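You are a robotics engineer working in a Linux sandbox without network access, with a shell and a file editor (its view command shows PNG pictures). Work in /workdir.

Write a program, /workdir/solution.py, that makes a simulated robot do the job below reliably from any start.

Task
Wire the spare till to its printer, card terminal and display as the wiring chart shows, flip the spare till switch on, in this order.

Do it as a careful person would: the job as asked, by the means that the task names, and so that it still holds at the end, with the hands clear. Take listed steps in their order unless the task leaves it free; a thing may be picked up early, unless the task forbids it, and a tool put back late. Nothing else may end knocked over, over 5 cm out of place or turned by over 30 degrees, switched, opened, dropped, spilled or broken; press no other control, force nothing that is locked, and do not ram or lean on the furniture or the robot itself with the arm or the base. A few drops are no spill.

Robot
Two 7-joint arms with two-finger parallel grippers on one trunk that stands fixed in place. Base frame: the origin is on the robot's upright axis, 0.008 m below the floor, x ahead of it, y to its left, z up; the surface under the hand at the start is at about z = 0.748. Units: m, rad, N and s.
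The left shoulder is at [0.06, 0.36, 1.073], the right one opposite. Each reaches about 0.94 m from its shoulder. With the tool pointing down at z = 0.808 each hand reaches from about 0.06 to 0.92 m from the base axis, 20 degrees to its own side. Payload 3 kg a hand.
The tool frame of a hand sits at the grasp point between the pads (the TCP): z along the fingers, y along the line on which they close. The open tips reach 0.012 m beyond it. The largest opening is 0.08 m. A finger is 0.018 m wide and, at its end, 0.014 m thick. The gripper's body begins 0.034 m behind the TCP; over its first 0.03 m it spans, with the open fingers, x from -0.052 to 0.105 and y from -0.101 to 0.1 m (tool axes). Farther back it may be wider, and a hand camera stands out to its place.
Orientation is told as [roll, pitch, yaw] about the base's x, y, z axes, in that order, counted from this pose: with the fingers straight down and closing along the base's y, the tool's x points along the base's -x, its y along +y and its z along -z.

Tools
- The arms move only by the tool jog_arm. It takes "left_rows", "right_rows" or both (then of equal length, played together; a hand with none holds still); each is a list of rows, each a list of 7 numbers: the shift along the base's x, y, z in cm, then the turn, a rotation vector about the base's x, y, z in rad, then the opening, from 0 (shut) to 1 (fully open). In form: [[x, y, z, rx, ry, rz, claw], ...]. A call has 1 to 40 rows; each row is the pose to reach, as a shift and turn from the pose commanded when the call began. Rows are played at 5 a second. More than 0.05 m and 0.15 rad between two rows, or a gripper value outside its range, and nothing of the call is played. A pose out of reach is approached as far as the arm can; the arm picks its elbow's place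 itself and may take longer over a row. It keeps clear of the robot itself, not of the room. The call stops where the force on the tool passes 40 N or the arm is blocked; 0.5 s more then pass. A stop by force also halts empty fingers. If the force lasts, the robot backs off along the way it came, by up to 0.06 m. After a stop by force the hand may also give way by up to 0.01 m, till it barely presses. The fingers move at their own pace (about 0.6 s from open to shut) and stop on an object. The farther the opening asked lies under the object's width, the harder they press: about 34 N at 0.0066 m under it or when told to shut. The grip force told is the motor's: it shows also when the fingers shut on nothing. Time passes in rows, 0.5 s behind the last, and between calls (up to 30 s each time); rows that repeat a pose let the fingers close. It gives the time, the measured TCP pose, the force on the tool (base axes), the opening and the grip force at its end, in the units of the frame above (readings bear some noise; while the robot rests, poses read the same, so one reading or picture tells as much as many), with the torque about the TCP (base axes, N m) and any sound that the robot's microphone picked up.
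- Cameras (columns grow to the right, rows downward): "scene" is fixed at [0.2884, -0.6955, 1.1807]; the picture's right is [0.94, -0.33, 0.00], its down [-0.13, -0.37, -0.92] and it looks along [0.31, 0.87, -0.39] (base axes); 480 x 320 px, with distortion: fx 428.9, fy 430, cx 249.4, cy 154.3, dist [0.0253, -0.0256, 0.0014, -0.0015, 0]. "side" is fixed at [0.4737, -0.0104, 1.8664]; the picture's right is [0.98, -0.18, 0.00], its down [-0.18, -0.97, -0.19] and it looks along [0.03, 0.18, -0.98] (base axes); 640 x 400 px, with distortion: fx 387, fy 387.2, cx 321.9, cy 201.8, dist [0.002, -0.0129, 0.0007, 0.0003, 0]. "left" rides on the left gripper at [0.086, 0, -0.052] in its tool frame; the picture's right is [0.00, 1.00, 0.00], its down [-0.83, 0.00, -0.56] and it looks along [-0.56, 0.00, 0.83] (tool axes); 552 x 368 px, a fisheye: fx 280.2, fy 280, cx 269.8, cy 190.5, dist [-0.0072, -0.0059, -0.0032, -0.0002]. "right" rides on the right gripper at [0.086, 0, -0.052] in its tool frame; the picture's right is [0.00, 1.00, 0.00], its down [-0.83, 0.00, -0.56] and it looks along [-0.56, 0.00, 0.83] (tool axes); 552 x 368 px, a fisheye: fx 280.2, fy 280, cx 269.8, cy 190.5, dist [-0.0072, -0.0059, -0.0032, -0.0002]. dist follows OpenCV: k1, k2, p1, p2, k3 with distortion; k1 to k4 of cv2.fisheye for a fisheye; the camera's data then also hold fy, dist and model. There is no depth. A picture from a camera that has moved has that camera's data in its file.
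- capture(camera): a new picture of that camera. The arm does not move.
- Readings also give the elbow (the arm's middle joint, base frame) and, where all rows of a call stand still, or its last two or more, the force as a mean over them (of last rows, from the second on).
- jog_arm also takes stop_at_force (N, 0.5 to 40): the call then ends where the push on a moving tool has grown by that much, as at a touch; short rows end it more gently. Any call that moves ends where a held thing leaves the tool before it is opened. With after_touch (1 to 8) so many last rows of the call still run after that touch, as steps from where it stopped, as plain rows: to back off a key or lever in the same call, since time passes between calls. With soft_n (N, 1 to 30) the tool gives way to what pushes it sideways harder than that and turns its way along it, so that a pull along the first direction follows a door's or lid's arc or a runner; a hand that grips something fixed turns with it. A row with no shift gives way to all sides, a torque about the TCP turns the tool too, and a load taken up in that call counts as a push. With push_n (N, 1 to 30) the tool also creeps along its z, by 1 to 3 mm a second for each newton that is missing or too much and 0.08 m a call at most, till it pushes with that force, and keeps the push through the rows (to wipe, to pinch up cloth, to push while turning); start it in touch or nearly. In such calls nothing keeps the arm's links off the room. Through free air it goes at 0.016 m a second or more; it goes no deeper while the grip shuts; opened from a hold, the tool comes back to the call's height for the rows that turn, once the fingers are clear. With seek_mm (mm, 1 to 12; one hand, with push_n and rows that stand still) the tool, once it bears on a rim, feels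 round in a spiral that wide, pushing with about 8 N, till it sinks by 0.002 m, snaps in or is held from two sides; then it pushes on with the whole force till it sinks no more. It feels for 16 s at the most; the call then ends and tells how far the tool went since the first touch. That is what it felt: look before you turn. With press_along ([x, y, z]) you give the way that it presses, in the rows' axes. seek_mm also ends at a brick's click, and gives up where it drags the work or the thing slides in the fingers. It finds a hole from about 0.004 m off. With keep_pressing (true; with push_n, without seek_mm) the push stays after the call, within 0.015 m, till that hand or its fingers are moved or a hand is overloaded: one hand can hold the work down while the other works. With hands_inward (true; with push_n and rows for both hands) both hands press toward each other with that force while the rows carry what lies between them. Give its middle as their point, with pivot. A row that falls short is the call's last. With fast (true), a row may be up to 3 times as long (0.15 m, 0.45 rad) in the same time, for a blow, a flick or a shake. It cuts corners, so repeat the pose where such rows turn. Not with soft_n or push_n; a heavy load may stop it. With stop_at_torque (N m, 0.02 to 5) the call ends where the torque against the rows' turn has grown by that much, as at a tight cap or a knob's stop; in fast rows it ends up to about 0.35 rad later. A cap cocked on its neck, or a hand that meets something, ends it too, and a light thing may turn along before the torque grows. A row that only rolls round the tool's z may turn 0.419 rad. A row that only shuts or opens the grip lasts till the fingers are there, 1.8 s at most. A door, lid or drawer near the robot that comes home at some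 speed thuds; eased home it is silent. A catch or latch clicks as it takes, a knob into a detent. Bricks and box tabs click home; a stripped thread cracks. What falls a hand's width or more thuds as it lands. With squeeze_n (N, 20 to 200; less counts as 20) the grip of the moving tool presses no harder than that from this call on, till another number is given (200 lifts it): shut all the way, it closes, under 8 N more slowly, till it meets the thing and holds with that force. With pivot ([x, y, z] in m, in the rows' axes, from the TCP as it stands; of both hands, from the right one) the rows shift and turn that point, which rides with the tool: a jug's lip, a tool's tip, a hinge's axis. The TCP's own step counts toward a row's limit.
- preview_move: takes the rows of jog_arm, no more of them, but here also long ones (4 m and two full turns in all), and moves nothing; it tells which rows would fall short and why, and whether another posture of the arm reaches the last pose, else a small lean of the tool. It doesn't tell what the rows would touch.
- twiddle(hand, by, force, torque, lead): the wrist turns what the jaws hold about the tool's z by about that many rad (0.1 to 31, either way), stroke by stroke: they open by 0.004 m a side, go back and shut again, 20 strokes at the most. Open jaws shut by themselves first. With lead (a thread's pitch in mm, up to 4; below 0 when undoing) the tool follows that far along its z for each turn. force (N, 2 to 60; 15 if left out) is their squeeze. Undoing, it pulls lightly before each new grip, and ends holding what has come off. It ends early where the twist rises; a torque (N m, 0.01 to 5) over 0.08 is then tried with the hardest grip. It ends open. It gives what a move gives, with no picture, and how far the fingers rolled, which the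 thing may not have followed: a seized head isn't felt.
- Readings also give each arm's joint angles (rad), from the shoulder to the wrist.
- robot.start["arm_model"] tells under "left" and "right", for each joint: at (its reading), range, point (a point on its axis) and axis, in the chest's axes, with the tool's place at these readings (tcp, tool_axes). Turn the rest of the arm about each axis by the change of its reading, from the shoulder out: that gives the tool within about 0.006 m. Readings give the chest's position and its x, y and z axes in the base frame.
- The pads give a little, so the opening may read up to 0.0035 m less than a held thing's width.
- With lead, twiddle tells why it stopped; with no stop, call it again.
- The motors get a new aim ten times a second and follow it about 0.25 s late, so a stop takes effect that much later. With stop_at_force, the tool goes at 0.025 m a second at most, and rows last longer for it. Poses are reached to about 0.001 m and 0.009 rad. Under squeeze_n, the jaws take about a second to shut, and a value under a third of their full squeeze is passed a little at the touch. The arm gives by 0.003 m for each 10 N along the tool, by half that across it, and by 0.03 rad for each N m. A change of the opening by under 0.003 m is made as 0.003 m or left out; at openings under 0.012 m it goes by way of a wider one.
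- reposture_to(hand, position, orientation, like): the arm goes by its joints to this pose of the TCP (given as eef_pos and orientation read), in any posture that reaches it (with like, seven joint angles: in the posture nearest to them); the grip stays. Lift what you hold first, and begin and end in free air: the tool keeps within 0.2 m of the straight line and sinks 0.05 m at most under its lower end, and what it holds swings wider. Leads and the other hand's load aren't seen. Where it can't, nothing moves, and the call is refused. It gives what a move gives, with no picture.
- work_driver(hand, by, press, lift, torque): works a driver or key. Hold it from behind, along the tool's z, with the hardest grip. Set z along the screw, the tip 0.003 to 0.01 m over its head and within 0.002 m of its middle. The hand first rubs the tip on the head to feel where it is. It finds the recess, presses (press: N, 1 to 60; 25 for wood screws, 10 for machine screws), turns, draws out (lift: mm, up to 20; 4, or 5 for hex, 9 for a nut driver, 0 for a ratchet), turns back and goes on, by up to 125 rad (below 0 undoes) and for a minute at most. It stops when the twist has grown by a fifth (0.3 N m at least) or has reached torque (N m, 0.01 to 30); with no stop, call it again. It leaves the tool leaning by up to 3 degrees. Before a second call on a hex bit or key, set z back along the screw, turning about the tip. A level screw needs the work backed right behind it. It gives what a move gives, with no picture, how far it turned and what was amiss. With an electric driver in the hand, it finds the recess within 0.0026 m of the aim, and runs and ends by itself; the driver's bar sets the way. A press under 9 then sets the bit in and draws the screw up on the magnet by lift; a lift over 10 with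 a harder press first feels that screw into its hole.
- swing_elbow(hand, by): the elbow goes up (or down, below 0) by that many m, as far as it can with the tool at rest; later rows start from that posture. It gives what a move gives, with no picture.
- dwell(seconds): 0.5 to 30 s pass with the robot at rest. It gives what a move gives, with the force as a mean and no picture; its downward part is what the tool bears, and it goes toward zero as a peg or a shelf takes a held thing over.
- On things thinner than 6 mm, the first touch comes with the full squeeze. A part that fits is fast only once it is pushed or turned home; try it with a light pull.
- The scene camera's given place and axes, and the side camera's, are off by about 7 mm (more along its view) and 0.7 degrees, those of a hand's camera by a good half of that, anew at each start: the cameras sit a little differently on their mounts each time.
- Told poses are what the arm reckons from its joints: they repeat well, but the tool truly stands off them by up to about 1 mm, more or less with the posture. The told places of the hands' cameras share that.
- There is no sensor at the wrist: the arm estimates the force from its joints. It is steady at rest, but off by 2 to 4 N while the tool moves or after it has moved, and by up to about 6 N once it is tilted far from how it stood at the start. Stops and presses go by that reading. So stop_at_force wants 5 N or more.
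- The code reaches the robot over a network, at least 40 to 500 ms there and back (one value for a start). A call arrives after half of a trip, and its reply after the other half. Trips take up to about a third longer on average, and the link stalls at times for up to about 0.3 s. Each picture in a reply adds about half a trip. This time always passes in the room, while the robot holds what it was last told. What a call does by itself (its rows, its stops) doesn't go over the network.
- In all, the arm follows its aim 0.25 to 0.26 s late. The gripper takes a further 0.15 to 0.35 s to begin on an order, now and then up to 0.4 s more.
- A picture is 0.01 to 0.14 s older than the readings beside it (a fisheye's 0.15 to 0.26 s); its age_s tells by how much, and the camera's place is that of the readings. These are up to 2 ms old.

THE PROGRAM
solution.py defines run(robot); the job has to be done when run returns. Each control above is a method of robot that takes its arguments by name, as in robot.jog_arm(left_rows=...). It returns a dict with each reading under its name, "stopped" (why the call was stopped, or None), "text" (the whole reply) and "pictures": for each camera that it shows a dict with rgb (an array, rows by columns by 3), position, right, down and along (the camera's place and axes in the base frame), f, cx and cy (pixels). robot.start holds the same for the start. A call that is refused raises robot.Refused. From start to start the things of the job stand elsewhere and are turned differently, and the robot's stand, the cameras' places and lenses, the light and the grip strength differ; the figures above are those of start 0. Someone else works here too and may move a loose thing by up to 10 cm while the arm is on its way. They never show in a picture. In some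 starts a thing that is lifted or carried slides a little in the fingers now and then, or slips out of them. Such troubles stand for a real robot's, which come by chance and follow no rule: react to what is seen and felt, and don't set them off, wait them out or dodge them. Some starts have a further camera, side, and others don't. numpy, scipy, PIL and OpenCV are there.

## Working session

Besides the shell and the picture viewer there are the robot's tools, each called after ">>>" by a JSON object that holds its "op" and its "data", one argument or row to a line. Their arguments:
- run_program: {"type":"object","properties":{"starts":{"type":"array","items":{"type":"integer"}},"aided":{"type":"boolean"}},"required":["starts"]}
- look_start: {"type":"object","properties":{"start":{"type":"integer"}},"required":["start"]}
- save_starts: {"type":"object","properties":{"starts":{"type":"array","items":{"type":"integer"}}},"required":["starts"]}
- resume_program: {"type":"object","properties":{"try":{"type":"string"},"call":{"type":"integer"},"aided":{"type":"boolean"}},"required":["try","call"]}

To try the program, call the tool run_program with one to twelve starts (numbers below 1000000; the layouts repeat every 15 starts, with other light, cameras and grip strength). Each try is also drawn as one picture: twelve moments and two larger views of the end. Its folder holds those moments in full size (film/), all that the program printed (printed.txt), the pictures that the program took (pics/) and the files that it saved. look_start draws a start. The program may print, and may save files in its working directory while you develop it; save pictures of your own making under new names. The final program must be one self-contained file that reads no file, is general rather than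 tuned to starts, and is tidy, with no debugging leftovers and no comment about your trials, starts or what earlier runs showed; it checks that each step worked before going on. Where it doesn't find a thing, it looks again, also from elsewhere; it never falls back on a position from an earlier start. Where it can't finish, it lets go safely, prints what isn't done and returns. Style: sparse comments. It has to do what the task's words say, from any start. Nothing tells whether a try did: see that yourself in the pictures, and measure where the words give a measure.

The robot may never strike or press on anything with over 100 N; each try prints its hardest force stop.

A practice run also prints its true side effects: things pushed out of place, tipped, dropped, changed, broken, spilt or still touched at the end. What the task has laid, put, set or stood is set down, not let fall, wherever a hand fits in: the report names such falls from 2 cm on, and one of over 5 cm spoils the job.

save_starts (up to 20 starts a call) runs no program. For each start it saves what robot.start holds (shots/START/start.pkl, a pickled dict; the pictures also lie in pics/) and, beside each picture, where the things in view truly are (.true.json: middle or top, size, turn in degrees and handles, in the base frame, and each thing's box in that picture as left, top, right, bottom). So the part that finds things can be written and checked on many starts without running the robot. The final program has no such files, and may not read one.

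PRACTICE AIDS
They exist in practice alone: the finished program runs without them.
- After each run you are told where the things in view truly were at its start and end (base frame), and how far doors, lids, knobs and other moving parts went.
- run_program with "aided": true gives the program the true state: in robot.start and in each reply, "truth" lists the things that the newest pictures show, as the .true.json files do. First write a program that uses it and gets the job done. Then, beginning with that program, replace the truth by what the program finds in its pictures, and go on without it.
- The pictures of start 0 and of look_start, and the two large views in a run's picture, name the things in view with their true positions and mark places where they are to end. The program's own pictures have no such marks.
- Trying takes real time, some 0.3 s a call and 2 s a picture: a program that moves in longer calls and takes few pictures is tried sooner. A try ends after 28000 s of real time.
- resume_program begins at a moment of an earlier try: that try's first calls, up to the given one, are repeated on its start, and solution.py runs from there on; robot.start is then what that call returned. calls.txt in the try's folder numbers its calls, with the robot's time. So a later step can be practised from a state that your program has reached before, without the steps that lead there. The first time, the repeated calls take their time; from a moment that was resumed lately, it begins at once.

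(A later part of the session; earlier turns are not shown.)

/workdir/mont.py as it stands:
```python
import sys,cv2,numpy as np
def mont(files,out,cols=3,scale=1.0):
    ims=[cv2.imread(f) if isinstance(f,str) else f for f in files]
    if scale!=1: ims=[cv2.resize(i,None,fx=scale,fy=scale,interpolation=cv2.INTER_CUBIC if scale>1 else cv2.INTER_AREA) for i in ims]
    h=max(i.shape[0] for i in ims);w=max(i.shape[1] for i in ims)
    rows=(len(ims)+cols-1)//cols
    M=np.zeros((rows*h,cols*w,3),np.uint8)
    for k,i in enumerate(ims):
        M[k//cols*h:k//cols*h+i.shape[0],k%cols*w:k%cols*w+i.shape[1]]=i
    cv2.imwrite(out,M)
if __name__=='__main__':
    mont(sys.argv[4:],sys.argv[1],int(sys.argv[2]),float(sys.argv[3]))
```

View /workdir/v/a.png

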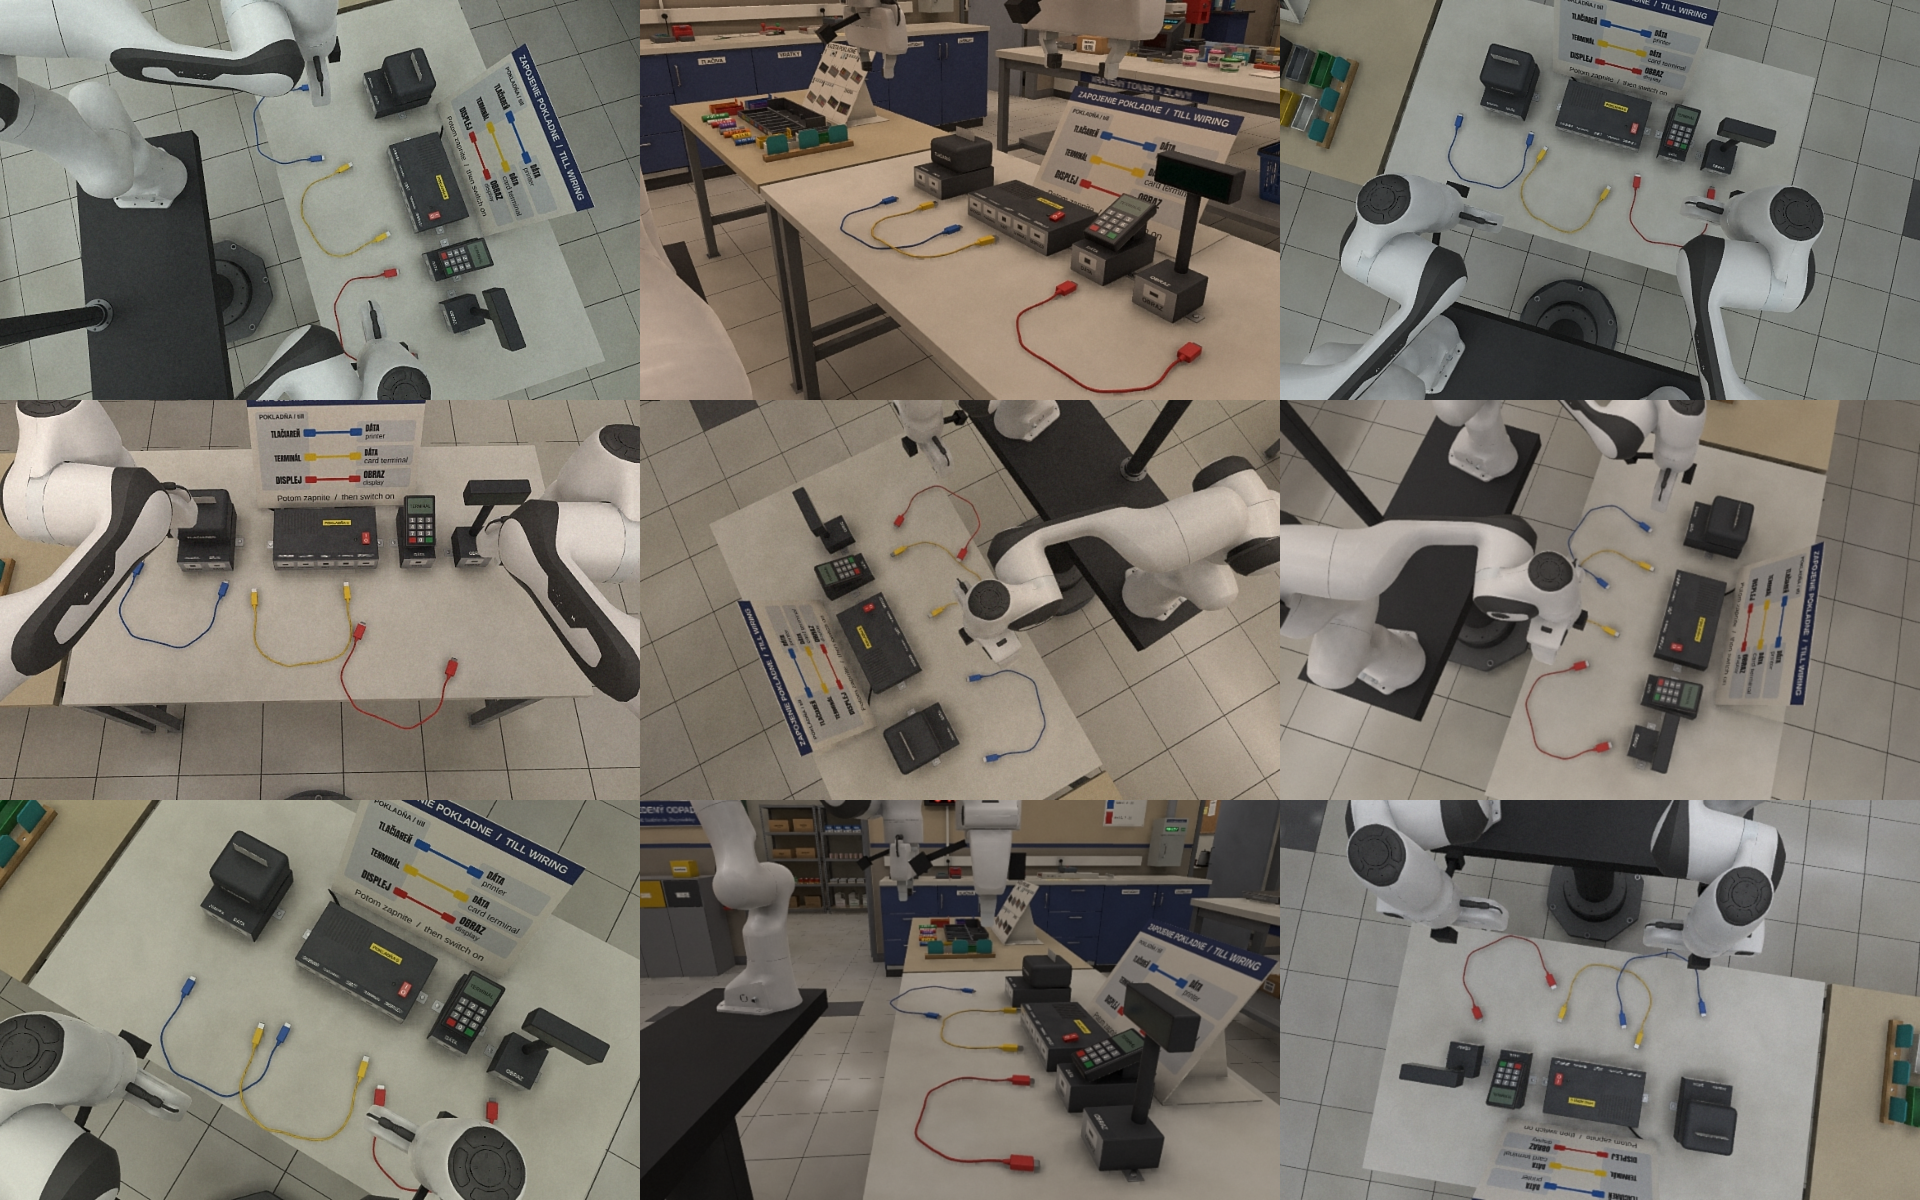

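View /workdir/v/b.png

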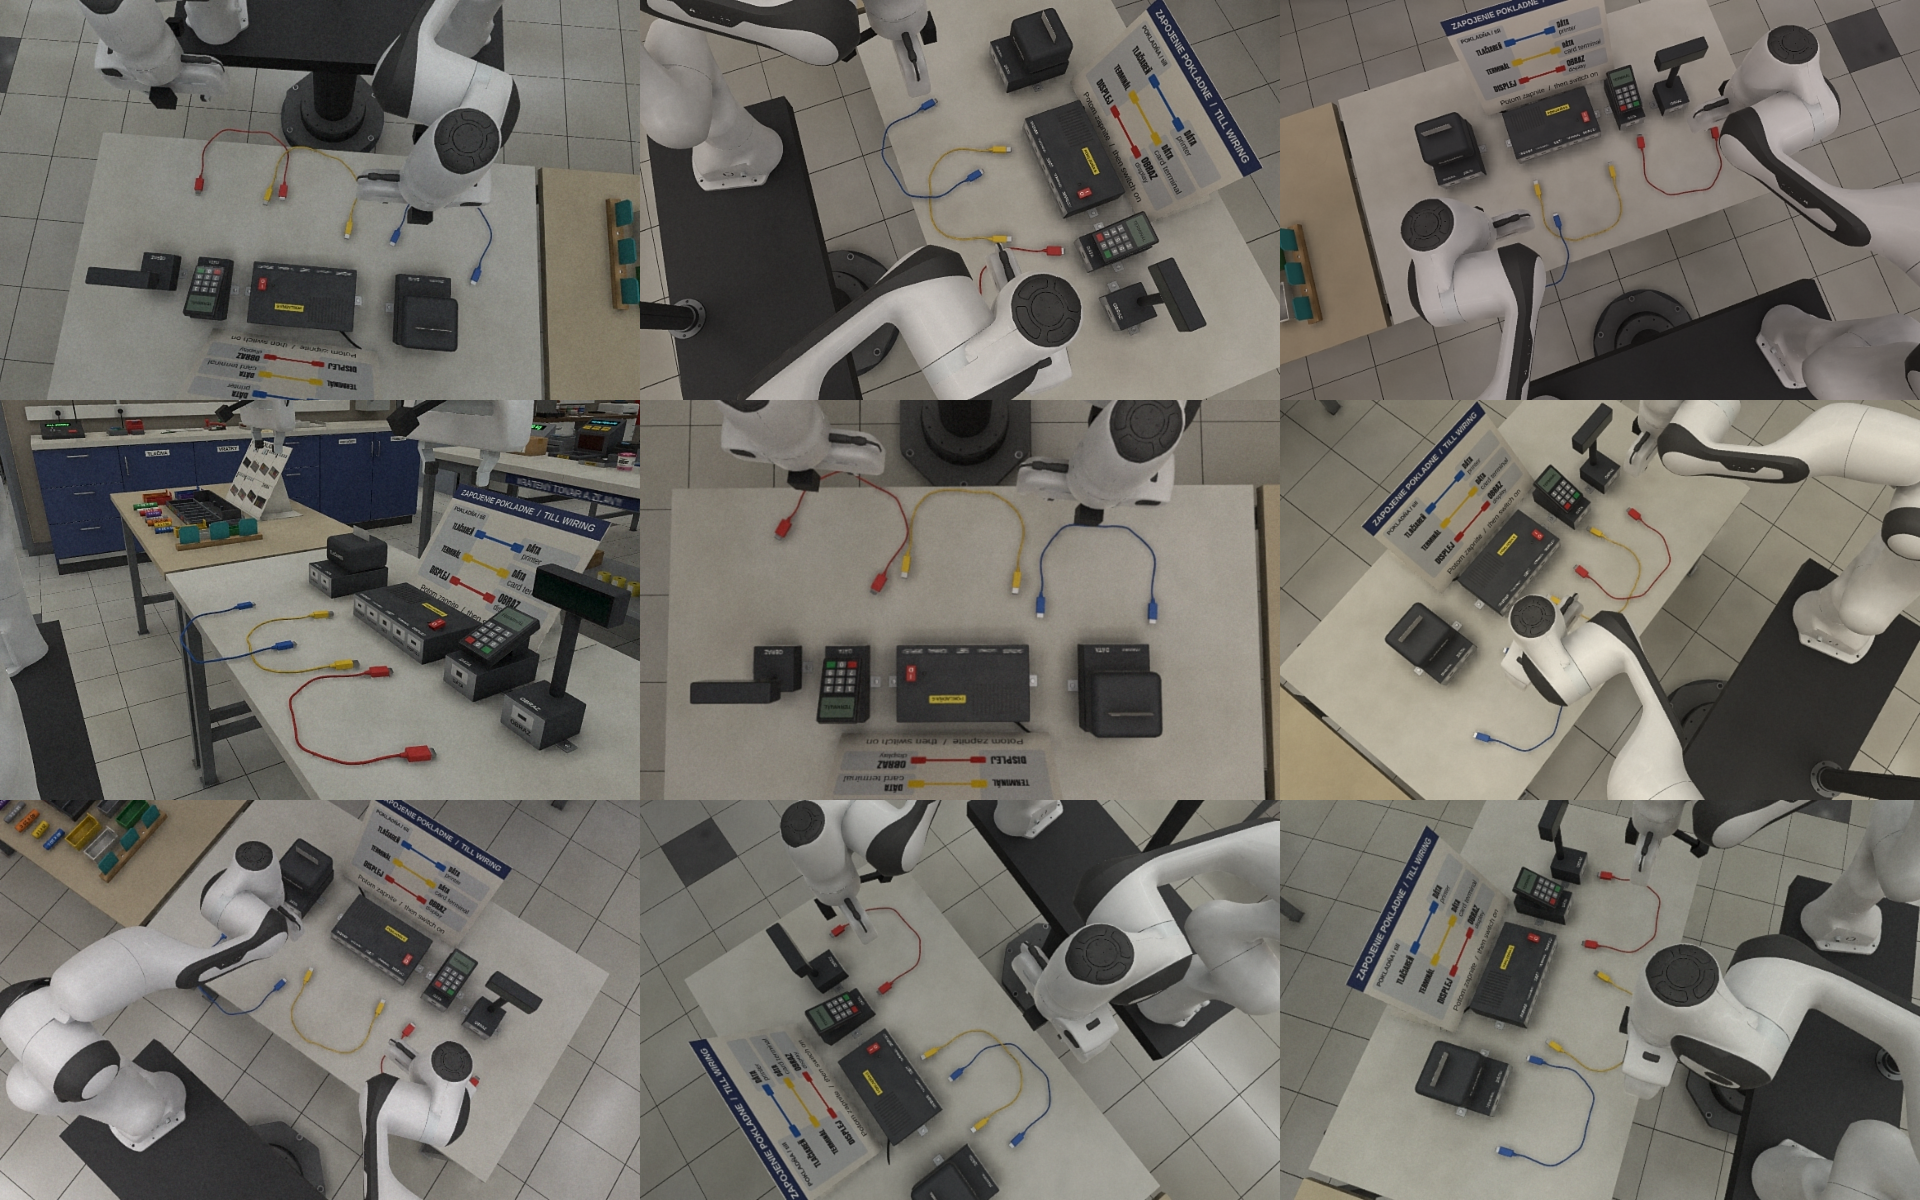

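```bash
cd /workdir; python3 - <<'E'
import json,pickle,glob
for s in range(20):
    d=pickle.load(open(f'shots/{s}/start.pkl','rb'))
    seen={}
    for f in glob.glob(f'shots/{s}/pics/*.true.json'):
        for t in json.load(open(f))['things']:
            seen[(t['name'],tuple(t['centre']))]=t
    print(s,list(d['pictures']),d['left_eef_pos'],d['right_eef_pos'],d['left_orientation'],d['right_orientation'],d['chest position'], d['pictures']['left']['f'],d['pictures']['left']['rgb'].shape,d['pictures']['left']['model'])
    for k in sorted(seen):
        t=seen[k]
        if 'lead' in k[0]: continue
        print('   ',k,t.get('size'),t.get('yaw'),t.get('tilt'),t.get('foot_top_z'),t.get('axis'),t.get('now'))
E
python3 mont.py v/a.png 3 1 shots/{1,2,3,4,5,6}/pics/000_left.png shots/{1,2,3,4,5,6}/pics/000_right.png
```

```text
0 ['scene', 'right', 'left', 'side'] [0.5314, 0.4072, 1.122] [0.5448, -0.1689, 1.0721] [0.0, 0.0, 0.0] [0.0, 0.0, 0.002] [-0.0001, -0.0001, 1.073] 280.2 (368, 552, 3) fisheye
    ('blue plug', (0.518, 0.33, 0.753)) [0.017, 0.011, 0.053] -94.0 90 [0.748, 0.759] None None
    ('blue plug', (0.533, 0.559, 0.753)) [0.017, 0.011, 0.053] -94.0 90 [0.748, 0.759] None None
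    ('red plug', (0.661, -0.269, 0.754)) [0.021, 0.012, 0.053] -90.0 90 [0.748, 0.76] None None
    ('red plug', (0.663, -0.039, 0.754)) [0.021, 0.012, 0.053] -90.0 90 [0.748, 0.76] None None
    ('spare till switch', (0.806, 0.093, 0.81)) None None None None [-0.11, 0.99, 0.0] -12.0
    ('yellow plug', (0.595, 0.286, 0.754)) [0.015, 0.013, 0.057] -74.0 90 [0.748, 0.761] None None
    ('yellow plug', (0.66, 0.065, 0.754)) [0.015, 0.013, 0.057] -74.0 90 [0.748, 0.761] None None
1 ['scene', 'right', 'left', 'side'] [0.5308, 0.2804, 1.097] [0.5879, -0.191, 1.1562] [0.0, -0.002, -0.002] [0.0, 0.0, 0.0] [-0.0001, -0.0, 1.073] 280.2 (368, 552, 3) fisheye
    ('blue plug', (0.618, 0.449, 0.747)) [0.017, 0.011, 0.053] -81.0 90 [0.741, 0.752] None None
    ('blue plug', (0.66, 0.223, 0.747)) [0.017, 0.011, 0.053] -83.0 90 [0.741, 0.752] None None
    ('red plug', (0.7, -0.091, 0.747)) [0.021, 0.012, 0.053] -83.0 90 [0.741, 0.753] None None
    ('red plug', (0.729, -0.319, 0.747)) [0.021, 0.012, 0.053] -83.0 90 [0.741, 0.753] None None
    ('spare till switch', (0.808, 0.056, 0.804)) None None None None [-0.07, 1.0, 0.0] -12.0
    ('yellow plug', (0.679, 0.366, 0.748)) [0.015, 0.013, 0.057] -87.0 90 [0.741, 0.754] None None
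    ('yellow plug', (0.691, 0.137, 0.748)) [0.015, 0.013, 0.057] -92.0 90 [0.741, 0.754] None None
2 ['scene', 'right', 'left', 'side'] [0.4597, 0.2679, 1.0915] [0.5944, -0.2564, 1.1149] [0.0, 0.0, -0.002] [0.0, 0.0, 0.0] [-0.0, 0.0001, 1.073] 280.2 (368, 552, 3) fisheye
    ('blue plug', (0.706, 0.501, 0.743)) [0.017, 0.011, 0.053] -88.0 90 [0.738, 0.749] None None
    ('blue plug', (0.715, 0.271, 0.743)) [0.017, 0.011, 0.053] -88.0 90 [0.738, 0.749] None None
    ('red plug', (0.681, -0.084, 0.744)) [0.021, 0.012, 0.053] -83.0 90 [0.738, 0.75] None None
    ('red plug', (0.708, -0.312, 0.744)) [0.021, 0.012, 0.053] -83.0 90 [0.738, 0.75] None None
    ('spare till switch', (0.824, -0.03, 0.8)) None None None None [-0.01, 1.0, 0.0] -12.0
    ('yellow plug', (0.619, 0.0, 0.744)) [0.015, 0.013, 0.057] -105.0 90 [0.738, 0.751] None None
    ('yellow plug', (0.681, 0.221, 0.744)) [0.015, 0.013, 0.057] -105.0 90 [0.738, 0.751] None None
3 ['scene', 'right', 'left', 'side'] [0.6334, 0.2769, 1.1481] [0.5962, -0.3627, 1.1167] [0.0, 0.0, 0.0] [0.0, 0.0, 0.002] [0.0, -0.0001, 1.073] 280.2 (368, 552, 3) fisheye
    ('blue plug', (0.705, 0.229, 0.744)) [0.017, 0.011, 0.053] -105.0 90 [0.739, 0.75] None None
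    ('blue plug', (0.766, 0.451, 0.744)) [0.017, 0.011, 0.053] -105.0 90 [0.739, 0.75] None None
    ('red plug', (0.502, -0.318, 0.745)) [0.021, 0.012, 0.053] -113.0 90 [0.739, 0.751] None None
    ('red plug', (0.592, -0.106, 0.745)) [0.021, 0.012, 0.053] -113.0 90 [0.739, 0.751] None None
    ('spare till switch', (0.817, -0.126, 0.801)) None None None None [-0.01, 1.0, 0.0] -12.0
    ('yellow plug', (0.68, 0.15, 0.745)) [0.015, 0.013, 0.057] -86.0 90 [0.739, 0.752] None None
    ('yellow plug', (0.695, -0.079, 0.745)) [0.015, 0.013, 0.057] -86.0 90 [0.739, 0.752] None None
4 ['scene', 'right', 'left', 'side'] [0.5965, 0.2356, 1.1278] [0.474, -0.2003, 1.1369] [0.0, 0.0, 0.0] [0.0, 0.0, 0.0] [-0.0001, -0.0001, 1.073] 280.2 (368, 552, 3) fisheye
    ('blue plug', (0.64, 0.293, 0.739)) [0.017, 0.011, 0.053] -110.0 90 [0.734, 0.745] None None
    ('blue plug', (0.72, 0.509, 0.739)) [0.017, 0.011, 0.053] -111.0 90 [0.734, 0.745] None None
    ('red plug', (0.466, -0.053, 0.74)) [0.021, 0.012, 0.053] -61.0 90 [0.734, 0.746] None None
    ('red plug', (0.576, -0.255, 0.74)) [0.021, 0.012, 0.053] -61.0 90 [0.734, 0.746] None None
    ('spare till switch', (0.797, -0.042, 0.796)) None None None None [0.07, 1.0, 0.0] -12.0
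    ('yellow plug', (0.629, -0.167, 0.74)) [0.015, 0.013, 0.057] -91.0 90 [0.734, 0.747] None None
    ('yellow plug', (0.632, 0.063, 0.74)) [0.015, 0.013, 0.057] -91.0 90 [0.734, 0.747] None None
5 ['scene', 'right', 'left', 'side'] [0.6458, 0.1807, 1.1468] [0.5285, -0.208, 1.1422] [0.0, 0.0, 0.0] [0.0, 0.0, 0.002] [-0.0, -0.0, 1.0731] 280.2 (368, 552, 3) fisheye
    ('blue plug', (0.532, 0.047, 0.75)) [0.017, 0.011, 0.053] -112.0 89 [0.744, 0.755] None None
    ('blue plug', (0.598, 0.266, 0.749)) [0.017, 0.011, 0.053] -111.0 90 [0.744, 0.755] None None
    ('red plug', (0.55, -0.21, 0.75)) [0.021, 0.012, 0.053] -56.0 90 [0.744, 0.756] None None
    ('red plug', (0.679, -0.4, 0.75)) [0.021, 0.012, 0.053] -56.0 90 [0.744, 0.756] None None
    ('spare till switch', (0.791, -0.089, 0.806)) None None None None [-0.03, 1.0, 0.0] -12.0
    ('yellow plug', (0.6, -0.087, 0.75)) [0.015, 0.013, 0.057] -100.0 90 [0.744, 0.757] None None
    ('yellow plug', (0.639, 0.139, 0.75)) [0.015, 0.013, 0.057] -100.0 90 [0.744, 0.757] None None
6 ['scene', 'right', 'left', 'side'] [0.4365, 0.2907, 1.1221] [0.5427, -0.1197, 1.0923] [-0.002, 0.0, 0.004] [0.0, 0.0, 0.0] [-0.0002, 0.0001, 1.0731] 280.2 (368, 552, 3) fisheye
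    ('blue plug', (0.619, 0.417, 0.754)) [0.017, 0.011, 0.053] -88.0 90 [0.749, 0.76] None None
    ('blue plug', (0.626, 0.187, 0.754)) [0.017, 0.011, 0.053] -88.0 90 [0.749, 0.76] None None
    ('red plug', (0.605, -0.052, 0.755)) [0.021, 0.012, 0.053] -68.0 90 [0.749, 0.761] None None
    ('red plug', (0.69, -0.266, 0.755)) [0.021, 0.012, 0.053] -68.0 90 [0.749, 0.761] None None
    ('spare till switch', (0.818, 0.006, 0.811)) None None None None [0.03, 1.0, 0.0] -12.0
    ('yellow plug', (0.599, 0.232, 0.755)) [0.015, 0.013, 0.057] -79.0 90 [0.749, 0.762] None None
    ('yellow plug', (0.642, 0.006, 0.755)) [0.015, 0.013, 0.057] -79.0 90 [0.749, 0.762] None None
7 ['scene', 'right', 'left', 'side'] [0.4682, 0.2378, 1.0667] [0.6385, -0.1552, 1.0818] [0.0, 0.0, 0.0] [0.001, 0.0, 0.001] [0.0001, -0.0002, 1.073] 280.2 (368, 552, 3) fisheye
    ('blue plug', (0.519, 0.276, 0.74)) [0.017, 0.011, 0.053] -115.0 90 [0.734, 0.745] None None
    ('blue plug', (0.615, 0.485, 0.74)) [0.017, 0.011, 0.053] -115.0 90 [0.734, 0.745] None None
    ('red plug', (0.692, -0.283, 0.74)) [0.021, 0.012, 0.053] -97.0 90 [0.734, 0.746] None None
    ('red plug', (0.718, -0.054, 0.74)) [0.021, 0.012, 0.053] -97.0 90 [0.734, 0.746] None None
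    ('spare till switch', (0.827, 0.02, 0.797)) None None None None [-0.09, 1.0, 0.0] -12.0
    ('yellow plug', (0.712, 0.084, 0.741)) [0.015, 0.013, 0.057] -95.0 90 [0.734, 0.747] None None
    ('yellow plug', (0.734, 0.313, 0.741)) [0.015, 0.013, 0.057] -95.0 90 [0.734, 0.747] None None
8 ['scene', 'right', 'left', 'side'] [0.4909, 0.2718, 1.1282] [0.4984, -0.1745, 1.151] [-0.002, 0.0, 0.002] [0.0, 0.0, 0.0] [0.0, 0.0002, 1.0729] 280.2 (368, 552, 3) fisheye
    ('blue plug', (0.568, 0.389, 0.754)) [0.017, 0.011, 0.053] -75.0 90 [0.748, 0.759] None None
    ('blue plug', (0.627, 0.167, 0.754)) [0.017, 0.011, 0.053] -75.0 90 [0.748, 0.759] None None
    ('red plug', (0.538, -0.051, 0.754)) [0.021, 0.012, 0.053] -59.0 90 [0.748, 0.76] None None
    ('red plug', (0.655, -0.249, 0.754)) [0.021, 0.012, 0.053] -59.0 90 [0.748, 0.76] None None
    ('spare till switch', (0.808, 0.012, 0.811)) None None None None [0.04, 1.0, 0.0] -12.0
    ('yellow plug', (0.629, -0.006, 0.755)) [0.015, 0.013, 0.057] -102.0 90 [0.748, 0.761] None None
    ('yellow plug', (0.678, 0.219, 0.755)) [0.015, 0.013, 0.057] -102.0 90 [0.748, 0.761] None None
9 ['scene', 'right', 'left', 'side'] [0.6596, 0.1504, 1.1391] [0.4903, -0.278, 1.1398] [-0.002, -0.002, 0.0] [0.0, 0.005, 0.001] [-0.0, 0.0, 1.0732] 280.2 (368, 552, 3) fisheye
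    ('blue plug', (0.665, 0.191, 0.736)) [0.017, 0.011, 0.053] -112.0 90 [0.73, 0.741] None None
    ('blue plug', (0.752, 0.405, 0.736)) [0.017, 0.011, 0.053] -112.0 90 [0.73, 0.741] None None
    ('red plug', (0.558, -0.349, 0.736)) [0.021, 0.012, 0.053] -91.0 90 [0.73, 0.742] None None
    ('red plug', (0.561, -0.118, 0.736)) [0.021, 0.012, 0.053] -93.0 90 [0.73, 0.742] None None
    ('spare till switch', (0.814, -0.141, 0.793)) None None None None [0.02, 1.0, 0.0] -12.0
    ('yellow plug', (0.576, -0.158, 0.737)) [0.015, 0.013, 0.057] -102.0 90 [0.73, 0.743] None None
    ('yellow plug', (0.653, 0.066, 0.737)) [0.015, 0.013, 0.057] -99.0 90 [0.73, 0.743] None None
10 ['scene', 'right', 'left', 'side'] [0.4707, 0.2304, 1.1447] [0.5056, -0.2328, 1.0991] [0.0, 0.0, -0.002] [0.0, 0.0, 0.0] [-0.0, 0.0001, 1.0731] 280.2 (368, 552, 3) fisheye
    ('blue plug', (0.516, 0.35, 0.744)) [0.017, 0.011, 0.053] -77.0 90 [0.739, 0.75] None None
    ('blue plug', (0.57, 0.127, 0.744)) [0.017, 0.011, 0.053] -77.0 90 [0.739, 0.75] None None
    ('red plug', (0.611, -0.327, 0.745)) [0.021, 0.012, 0.053] -110.0 90 [0.739, 0.751] None None
    ('red plug', (0.69, -0.11, 0.745)) [0.021, 0.012, 0.053] -110.0 90 [0.739, 0.751] None None
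    ('spare till switch', (0.792, -0.012, 0.801)) None None None None [-0.05, 1.0, 0.0] -12.0
    ('yellow plug', (0.578, -0.045, 0.745)) [0.015, 0.013, 0.057] -109.0 90 [0.739, 0.752] None None
    ('yellow plug', (0.653, 0.173, 0.745)) [0.015, 0.013, 0.057] -109.0 90 [0.739, 0.752] None None
11 ['scene', 'right', 'left', 'side'] [0.536, 0.2649, 1.0982] [0.6102, -0.2877, 1.0929] [0.0, 0.0, 0.0] [0.0, 0.0, -0.002] [-0.0001, -0.0001, 1.0732] 280.2 (368, 552, 3) fisheye
    ('blue plug', (0.573, 0.151, 0.744)) [0.017, 0.011, 0.053] -92.0 87 [0.738, 0.751] None None
    ('blue plug', (0.578, 0.383, 0.743)) [0.017, 0.011, 0.053] -90.0 90 [0.738, 0.749] None None
    ('red plug', (0.668, -0.391, 0.744)) [0.021, 0.012, 0.053] -102.0 90 [0.738, 0.75] None None
    ('red plug', (0.715, -0.166, 0.744)) [0.021, 0.012, 0.053] -102.0 90 [0.738, 0.75] None None
    ('spare till switch', (0.829, -0.029, 0.8)) None None None None [0.01, 1.0, 0.0] -12.0
    ('yellow plug', (0.661, -0.053, 0.744)) [0.015, 0.013, 0.057] -96.0 90 [0.738, 0.751] None None
    ('yellow plug', (0.684, 0.176, 0.744)) [0.015, 0.013, 0.057] -96.0 90 [0.738, 0.751] None None
12 ['scene', 'right', 'left', 'side'] [0.6245, 0.3103, 1.1225] [0.6597, -0.2164, 1.1391] [-0.002, 0.0, 0.001] [0.0, 0.0, -0.002] [0.0, -0.0, 1.0731] 280.2 (368, 552, 3) fisheye
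    ('blue plug', (0.55, 0.103, 0.752)) [0.017, 0.011, 0.053] -95.0 88 [0.745, 0.758] None None
    ('blue plug', (0.557, 0.332, 0.751)) [0.017, 0.011, 0.053] -92.0 90 [0.746, 0.757] None None
    ('red plug', (0.572, -0.29, 0.752)) [0.021, 0.012, 0.053] -112.0 90 [0.746, 0.758] None None
    ('red plug', (0.658, -0.076, 0.752)) [0.021, 0.012, 0.053] -112.0 90 [0.746, 0.758] None None
    ('spare till switch', (0.804, -0.065, 0.808)) None None None None [0.04, 1.0, 0.0] -12.0
    ('yellow plug', (0.616, -0.023, 0.752)) [0.015, 0.013, 0.057] -109.0 90 [0.746, 0.759] None None
    ('yellow plug', (0.691, 0.194, 0.752)) [0.015, 0.013, 0.057] -109.0 90 [0.746, 0.759] None None
13 ['scene', 'right', 'left', 'side'] [0.4949, 0.2292, 1.0664] [0.4945, -0.1563, 1.0823] [0.0, 0.0, 0.0] [0.0, 0.0, 0.0] [0.0, -0.0001, 1.0731] 280.2 (368, 552, 3) fisheye
    ('blue plug', (0.625, 0.459, 0.749)) [0.017, 0.011, 0.053] -87.0 90 [0.743, 0.754] None None
    ('blue plug', (0.639, 0.229, 0.749)) [0.017, 0.011, 0.053] -87.0 90 [0.743, 0.754] None None
    ('red plug', (0.542, -0.318, 0.749)) [0.021, 0.012, 0.053] -113.0 90 [0.743, 0.755] None None
    ('red plug', (0.632, -0.106, 0.749)) [0.021, 0.012, 0.053] -113.0 90 [0.743, 0.755] None None
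    ('spare till switch', (0.804, -0.013, 0.806)) None None None None [-0.12, 0.99, 0.0] -12.0
    ('yellow plug', (0.589, -0.056, 0.75)) [0.015, 0.013, 0.057] -92.0 90 [0.743, 0.756] None None
    ('yellow plug', (0.595, 0.174, 0.75)) [0.015, 0.013, 0.057] -92.0 90 [0.743, 0.756] None None
14 ['scene', 'right', 'left', 'side'] [0.5456, 0.1674, 1.0985] [0.6145, -0.3144, 1.1197] [0.0, 0.0, -0.002] [0.0, 0.0, 0.0] [-0.0002, -0.0001, 1.073] 280.2 (368, 552, 3) fisheye
    ('blue plug', (0.612, 0.419, 0.737)) [0.017, 0.011, 0.053] -72.0 90 [0.732, 0.743] None None
    ('blue plug', (0.684, 0.201, 0.737)) [0.017, 0.011, 0.053] -72.0 90 [0.732, 0.743] None None
    ('red plug', (0.641, -0.32, 0.738)) [0.021, 0.012, 0.053] -96.0 90 [0.732, 0.744] None None
    ('red plug', (0.664, -0.091, 0.738)) [0.021, 0.012, 0.053] -94.0 90 [0.732, 0.744] None None
    ('spare till switch', (0.812, -0.094, 0.794)) None None None None [0.04, 1.0, 0.0] -12.0
    ('yellow plug', (0.674, 0.018, 0.738)) [0.015, 0.013, 0.057] -83.0 90 [0.732, 0.745] None None
    ('yellow plug', (0.701, -0.21, 0.738)) [0.015, 0.013, 0.057] -83.0 90 [0.732, 0.745] None None
15 ['scene', 'right', 'left', 'side'] [0.5724, 0.3779, 1.0594] [0.5116, -0.1275, 1.0603] [0.0, 0.002, 0.0] [0.0, 0.0, 0.002] [0.0, -0.0001, 1.073] 280.2 (368, 552, 3) fisheye
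    ('blue plug', (0.518, 0.33, 0.746)) [0.017, 0.011, 0.053] -94.0 90 [0.741, 0.752] None None
    ('blue plug', (0.533, 0.559, 0.746)) [0.017, 0.011, 0.053] -94.0 90 [0.741, 0.752] None None
    ('red plug', (0.661, -0.269, 0.747)) [0.021, 0.012, 0.053] -90.0 90 [0.741, 0.753] None None
    ('red plug', (0.663, -0.039, 0.747)) [0.021, 0.012, 0.053] -90.0 90 [0.741, 0.753] None None
    ('spare till switch', (0.806, 0.093, 0.803)) None None None None [-0.11, 0.99, 0.0] -12.0
    ('yellow plug', (0.595, 0.286, 0.747)) [0.015, 0.013, 0.057] -74.0 90 [0.741, 0.754] None None
    ('yellow plug', (0.66, 0.065, 0.747)) [0.015, 0.013, 0.057] -74.0 90 [0.741, 0.754] None None
16 ['scene', 'right', 'left', 'side'] [0.481, 0.254, 1.1645] [0.6733, -0.1547, 1.075] [0.0, 0.0, -0.002] [0.0, 0.0, -0.002] [0.0, -0.0001, 1.0729] 280.2 (368, 552, 3) fisheye
    ('blue plug', (0.618, 0.449, 0.747)) [0.017, 0.011, 0.053] -81.0 90 [0.741, 0.752] None None
    ('blue plug', (0.66, 0.223, 0.747)) [0.017, 0.011, 0.053] -83.0 90 [0.741, 0.752] None None
    ('red plug', (0.7, -0.091, 0.747)) [0.021, 0.012, 0.053] -83.0 90 [0.741, 0.753] None None
    ('red plug', (0.729, -0.319, 0.747)) [0.021, 0.012, 0.053] -83.0 90 [0.741, 0.753] None None
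    ('spare till switch', (0.808, 0.056, 0.804)) None None None None [-0.07, 1.0, 0.0] -12.0
    ('yellow plug', (0.679, 0.366, 0.748)) [0.015, 0.013, 0.057] -87.0 90 [0.741, 0.754] None None
    ('yellow plug', (0.691, 0.137, 0.748)) [0.015, 0.013, 0.057] -92.0 90 [0.741, 0.754] None None
17 ['scene', 'right', 'left', 'side'] [0.463, 0.2305, 1.1555] [0.5663, -0.159, 1.0826] [0.0, 0.0, 0.0] [0.0, 0.002, 0.0] [-0.0, -0.0001, 1.0731] 280.2 (368, 552, 3) fisheye
    ('blue plug', (0.706, 0.501, 0.749)) [0.017, 0.011, 0.053] -88.0 90 [0.744, 0.755] None None
    ('blue plug', (0.715, 0.271, 0.749)) [0.017, 0.011, 0.053] -88.0 90 [0.744, 0.755] None None
    ('red plug', (0.681, -0.084, 0.75)) [0.021, 0.012, 0.053] -83.0 90 [0.744, 0.756] None None
    ('red plug', (0.708, -0.312, 0.75)) [0.021, 0.012, 0.053] -83.0 90 [0.744, 0.756] None None
    ('spare till switch', (0.824, -0.03, 0.806)) None None None None [-0.01, 1.0, 0.0] -12.0
    ('yellow plug', (0.619, 0.0, 0.75)) [0.015, 0.013, 0.057] -105.0 90 [0.744, 0.757] None None
    ('yellow plug', (0.681, 0.221, 0.75)) [0.015, 0.013, 0.057] -105.0 90 [0.744, 0.757] None None
18 ['scene', 'right', 'left', 'side'] [0.521, 0.2409, 1.1245] [0.491, -0.2768, 1.0769] [0.0, -0.001, 0.002] [0.0, 0.0, 0.0] [0.0, 0.0, 1.073] 280.2 (368, 552, 3) fisheye
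    ('blue plug', (0.706, 0.229, 0.741)) [0.017, 0.011, 0.053] -105.0 90 [0.735, 0.746] None None
    ('blue plug', (0.767, 0.451, 0.741)) [0.017, 0.011, 0.053] -105.0 90 [0.735, 0.746] None None
    ('red plug', (0.502, -0.318, 0.741)) [0.021, 0.012, 0.053] -113.0 90 [0.735, 0.747] None None
    ('red plug', (0.592, -0.107, 0.741)) [0.021, 0.012, 0.053] -113.0 90 [0.735, 0.747] None None
    ('spare till switch', (0.817, -0.126, 0.798)) None None None None [-0.01, 1.0, 0.0] -12.0
    ('yellow plug', (0.68, 0.15, 0.742)) [0.015, 0.013, 0.057] -86.0 90 [0.735, 0.748] None None
    ('yellow plug', (0.695, -0.079, 0.742)) [0.015, 0.013, 0.057] -86.0 90 [0.735, 0.748] None None
19 ['scene', 'right', 'left', 'side'] [0.5024, 0.2738, 1.0903] [0.6021, -0.243, 1.0606] [0.0, 0.002, 0.0] [0.0, 0.0, 0.0] [0.0, 0.0001, 1.0728] 280.2 (368, 552, 3) fisheye
    ('blue plug', (0.64, 0.293, 0.743)) [0.017, 0.011, 0.053] -110.0 90 [0.738, 0.749] None None
    ('blue plug', (0.72, 0.509, 0.743)) [0.017, 0.011, 0.053] -111.0 90 [0.738, 0.749] None None
    ('red plug', (0.466, -0.053, 0.744)) [0.021, 0.012, 0.053] -61.0 90 [0.738, 0.75] None None
    ('red plug', (0.576, -0.255, 0.744)) [0.021, 0.012, 0.053] -61.0 90 [0.738, 0.75] None None
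    ('spare till switch', (0.797, -0.042, 0.8)) None None None None [0.07, 1.0, 0.0] -12.0
    ('yellow plug', (0.629, -0.167, 0.744)) [0.015, 0.013, 0.057] -91.0 90 [0.738, 0.751] None None
    ('yellow plug', (0.632, 0.063, 0.744)) [0.015, 0.013, 0.057] -91.0 90 [0.738, 0.751] None None
```

View /workdir/v/a.png

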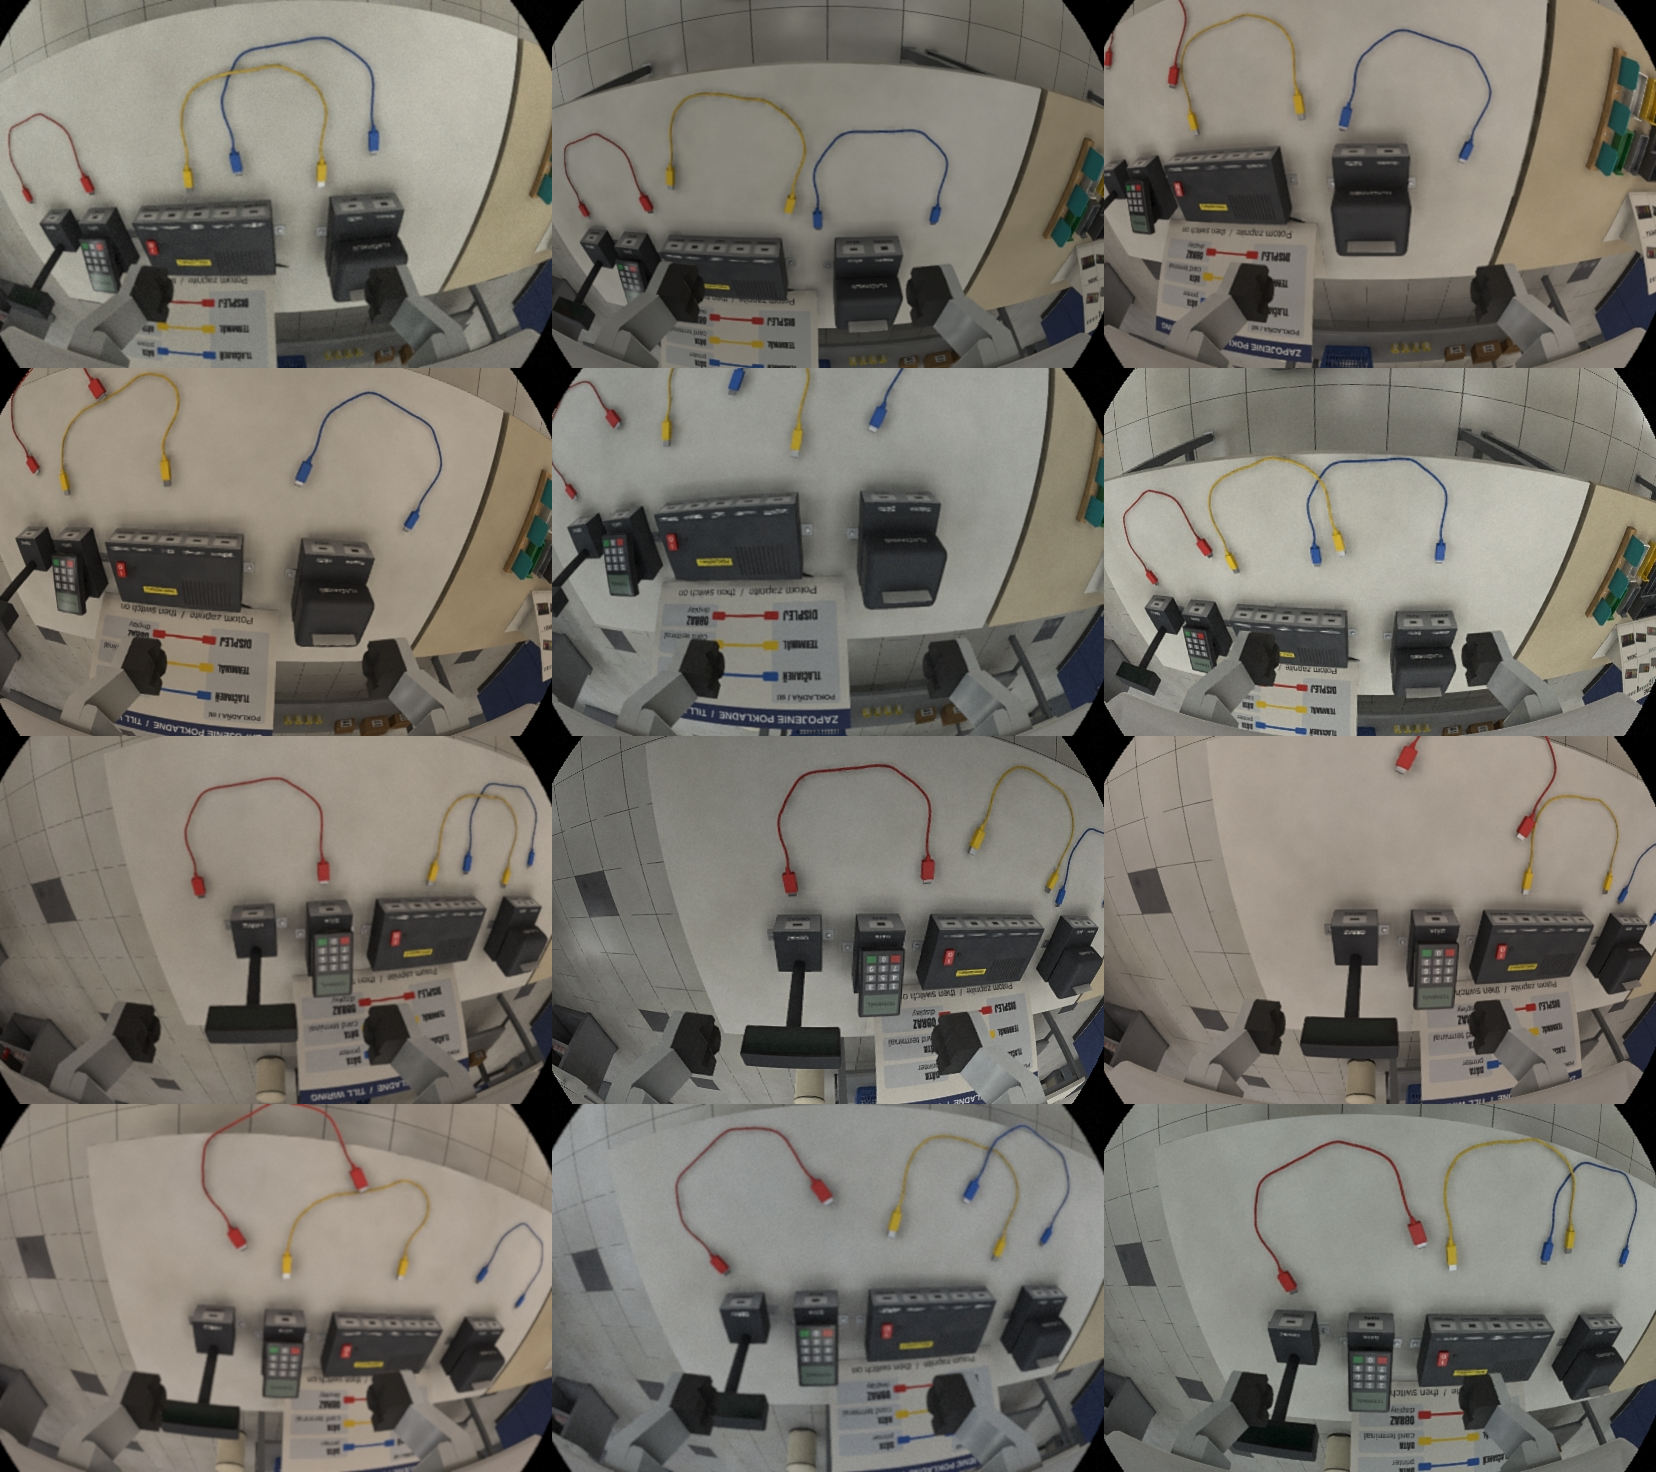

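```bash
cd /workdir; cat > base.py <<'E'
import numpy as np, cv2, pickle
from scipy.spatial.transform import Rotation as Rot
DOWN = np.diag([-1.0, 1.0, -1.0])
def rot(yaw=0,tilt=0,roll=0):
    return Rot.from_euler('xyz',[roll,-tilt,yaw]).as_matrix()@DOWN
class Arm:
    def __init__(s,robot,side):
        s.robot,s.side=robot,side; s.read(robot.start); s.claw=1.0
        s.cp,s.cR=s.p.copy(),s.R.copy()
    def read(s,r):
        s.last=r
        s.p=np.array(r[s.side+'_eef_pos']); s.R=Rot.from_euler('xyz',r[s.side+'_orientation']).as_matrix()@DOWN
        s.f=np.array(r[s.side+'_wrist_force']); s.w=r[s.side+'_gripper_width']
        return r
    def go(s,p=None,R=None,claw=None,step=0.04,astep=0.12,hold=0,**kw):
        p=s.cp if p is None else np.array(p,float); R=s.cR if R is None else R
        if claw is not None: s.claw=claw
        d=p-s.cp; rv=Rot.from_matrix(R@s.cR.T).as_rotvec()
        n=int(max(1,np.ceil(np.linalg.norm(d)/step),np.ceil(np.linalg.norm(rv)/astep)))
        rows=[[*(d*100*k/n),*(rv*k/n),s.claw] for k in range(1,n+1)]
        rows+=[rows[-1]]*hold
        r=s.read(s.robot.jog_arm(**{s.side+'_rows':[[float(x) for x in w] for w in rows]},**kw))
        if r['stopped']: s.cp,s.cR=s.p.copy(),s.R.copy(); print('STOP',r['stopped'])
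        else: s.cp,s.cR=p,R
        return r
    def pic(s):
        r=s.read(s.robot.capture(camera=s.side))
        q=dict(r['pictures'][s.side]); q['p']=s.p.copy(); q['R']=s.R.copy(); q['side']=s.side; q['w']=s.w; q['truth']=r.get('truth')
        LOG.append(q)
        return q
LOG=[]
E
cat base.py > solution.py; cat >> solution.py <<'E'
def run(robot):
    L,R=Arm(robot,'left'),Arm(robot,'right')
    r=L.go([0.62,0.42,0.90],rot())
    print(r['text'], r.keys(), r['pictures'].keys())
    L.pic(); print(L.last['text'])
    for p,t in [([0.70,0.42,0.85],0.3),([0.72,0.42,0.82],0.45),([0.70,0.17,0.85],0.3),([0.72,0.22,0.82],0.45),([0.72,0.17,0.82],0.45),([0.72,0.11,0.82],0.45),([0.76,0.11,0.90],0.0),([0.76,0.15,1.0],0.7)]:
        L.go(p,rot(0,t)); L.pic()
    L.go([0.55,0.33,0.90],rot()); L.go([0.53,0.33,0.79],rot()); L.pic()
    L.go([0.53,0.33,0.79],rot(1.5)); L.pic()
    L.go([0.53,0.4,1.0],rot())
    R.go([0.62,0.0,0.90],rot())
    for p,t in [([0.70,-0.02,0.85],0.3),([0.72,-0.02,0.82],0.45),([0.70,-0.15,0.85],0.3),([0.72,-0.15,0.82],0.45),([0.67,-0.04,0.79],0.0),([0.67,0.065,0.79],0.0)]:
        R.go(p,rot(0,t)); R.pic()
    robot.capture(camera='scene');robot.capture(camera='side')
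    pickle.dump(LOG,open('log.pkl','wb'))
E
```

```text
(no output)
```

>>> {"op": "run_program", "data": {
  "starts": [0],
  "aided": true
}}

```text
start 0: the program crashed; ended at 2 s after 2 calls; force stops 0; side effects: none; picture: runs/002_start0/film.png
truly, at the start (base frame, m): blue lead middle [0.406, 0.452, 0.749]; blue plug middle [0.533, 0.559, 0.753], turned -94.0 degrees; blue plug middle [0.518, 0.33, 0.753], turned -94.0 degrees; yellow lead middle [0.51, 0.141, 0.75]; yellow plug middle [0.595, 0.286, 0.754], turned -74.0 degrees; yellow plug middle [0.66, 0.065, 0.754], turned -74.0 degrees; red lead middle [0.542, -0.153, 0.75]; red plug middle [0.663, -0.039, 0.754], turned -90.0 degrees; red plug middle [0.661, -0.269, 0.754], turned -90.0 degrees; spare till switch middle [0.806, 0.093, 0.81], turned to -12.0 degrees (shut -12.0, open 12.0)
truly, at the end (base frame, m): blue lead middle [0.406, 0.452, 0.749]; blue plug middle [0.533, 0.559, 0.753], turned -94.0 degrees; blue plug middle [0.518, 0.33, 0.753], turned -94.0 degrees; yellow lead middle [0.51, 0.141, 0.75]; yellow plug middle [0.595, 0.286, 0.754], turned -74.0 degrees; yellow plug middle [0.66, 0.065, 0.754], turned -74.0 degrees; red lead middle [0.542, -0.153, 0.75]; red plug middle [0.663, -0.039, 0.754], turned -90.0 degrees; red plug middle [0.661, -0.269, 0.754], turned -90.0 degrees; spare till switch middle [0.806, 0.093, 0.81], turned to -12.0 degrees (shut -12.0, open 12.0); wiring chart middle [1.026, 0.231, 0.881], turned -85.0 degrees
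truly, parts that move: spare till switch turns from -12 (shut) to 12 (open) degrees: -12 at the start, -12 to -12 on the way, -12 at the end
time: 1.8
left_eef_pos: [0.6197, 0.4198, 0.9005]
left_orientation: [0.0, 0.0, 0.0]
left_wrist_force: [0.2, 1.0, 0.7]
left_moment: [-0.16, 0.13, -0.09]
left_gripper_width: 0.0799
left_grip_force: 0.0
left_joint angles: [-0.073, 0.288, -0.033, 2.169, 0.016, 0.686, -0.117]
left_elbow: [0.228, 0.375, 1.3531]
right_eef_pos: [0.5444, -0.169, 1.0724]
right_orientation: [0.0, -0.002, 0.002]
right_wrist_force: [-0.4, -0.3, -0.3]
right_moment: [0.04, 0.12, 0.08]
right_gripper_width: 0.0799
right_grip_force: 0.1
right_joint angles: [0.286, -0.079, 0.087, 2.159, 0.007, 1.061, 0.368]
right_elbow: [0.113, -0.3371, 1.3941]
left joints allow a turn about the tool's z of: [4.189, -2.269]
chest position: [-0.0005, -0.0002, 1.073]
chest axes: [[1.0, 0.0, 0.0004], [0.0, 1.0, 0.0001], [-0.0004, -0.0001, 1.0]] dict_keys(['stopped', 'text', 'time', 'left_eef_pos', 'left_orientation', 'left_wrist_force', 'left_moment', 'left_gripper_width', 'left_grip_force', 'left_joint angles', 'left_elbow', 'right_eef_pos', 'right_orientation', 'right_wrist_force', 'right_moment', 'right_gripper_width', 'right_grip_force', 'right_joint angles', 'right_elbow', "left joints allow a turn about the tool's z of", 'chest position', 'chest axes', 'truth', 'pictures']) dict_keys([])
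Traceback (most recent call last):
  File "solution.py", line 36, in run
    L.pic(); print(L.last['text'])
    ~~~~~^^
  File "solution.py", line 27, in pic
    r=s.read(s.robot.capture(camera=s.side))
  File "solution.py", line 12, in read
    s.p=np.array(r[s.side+'_eef_pos']); s.R=Rot.from_euler('xyz',r[s.side+'_orientation']).as_matrix()@DOWN
                 ~^^^^^^^^^^^^^^^^^^^
KeyError: 'left_eef_pos'
```

```bash
cd /workdir; sed -i "s/r=s.read(s.robot.capture(camera=s.side))/r=s.robot.capture(camera=s.side); s.cap=r/" base.py solution.py; sed -i "s/print(L.last\['text'\])/print(L.cap['text'],L.cap.keys())/" solution.py
```

```text
(no output)
```

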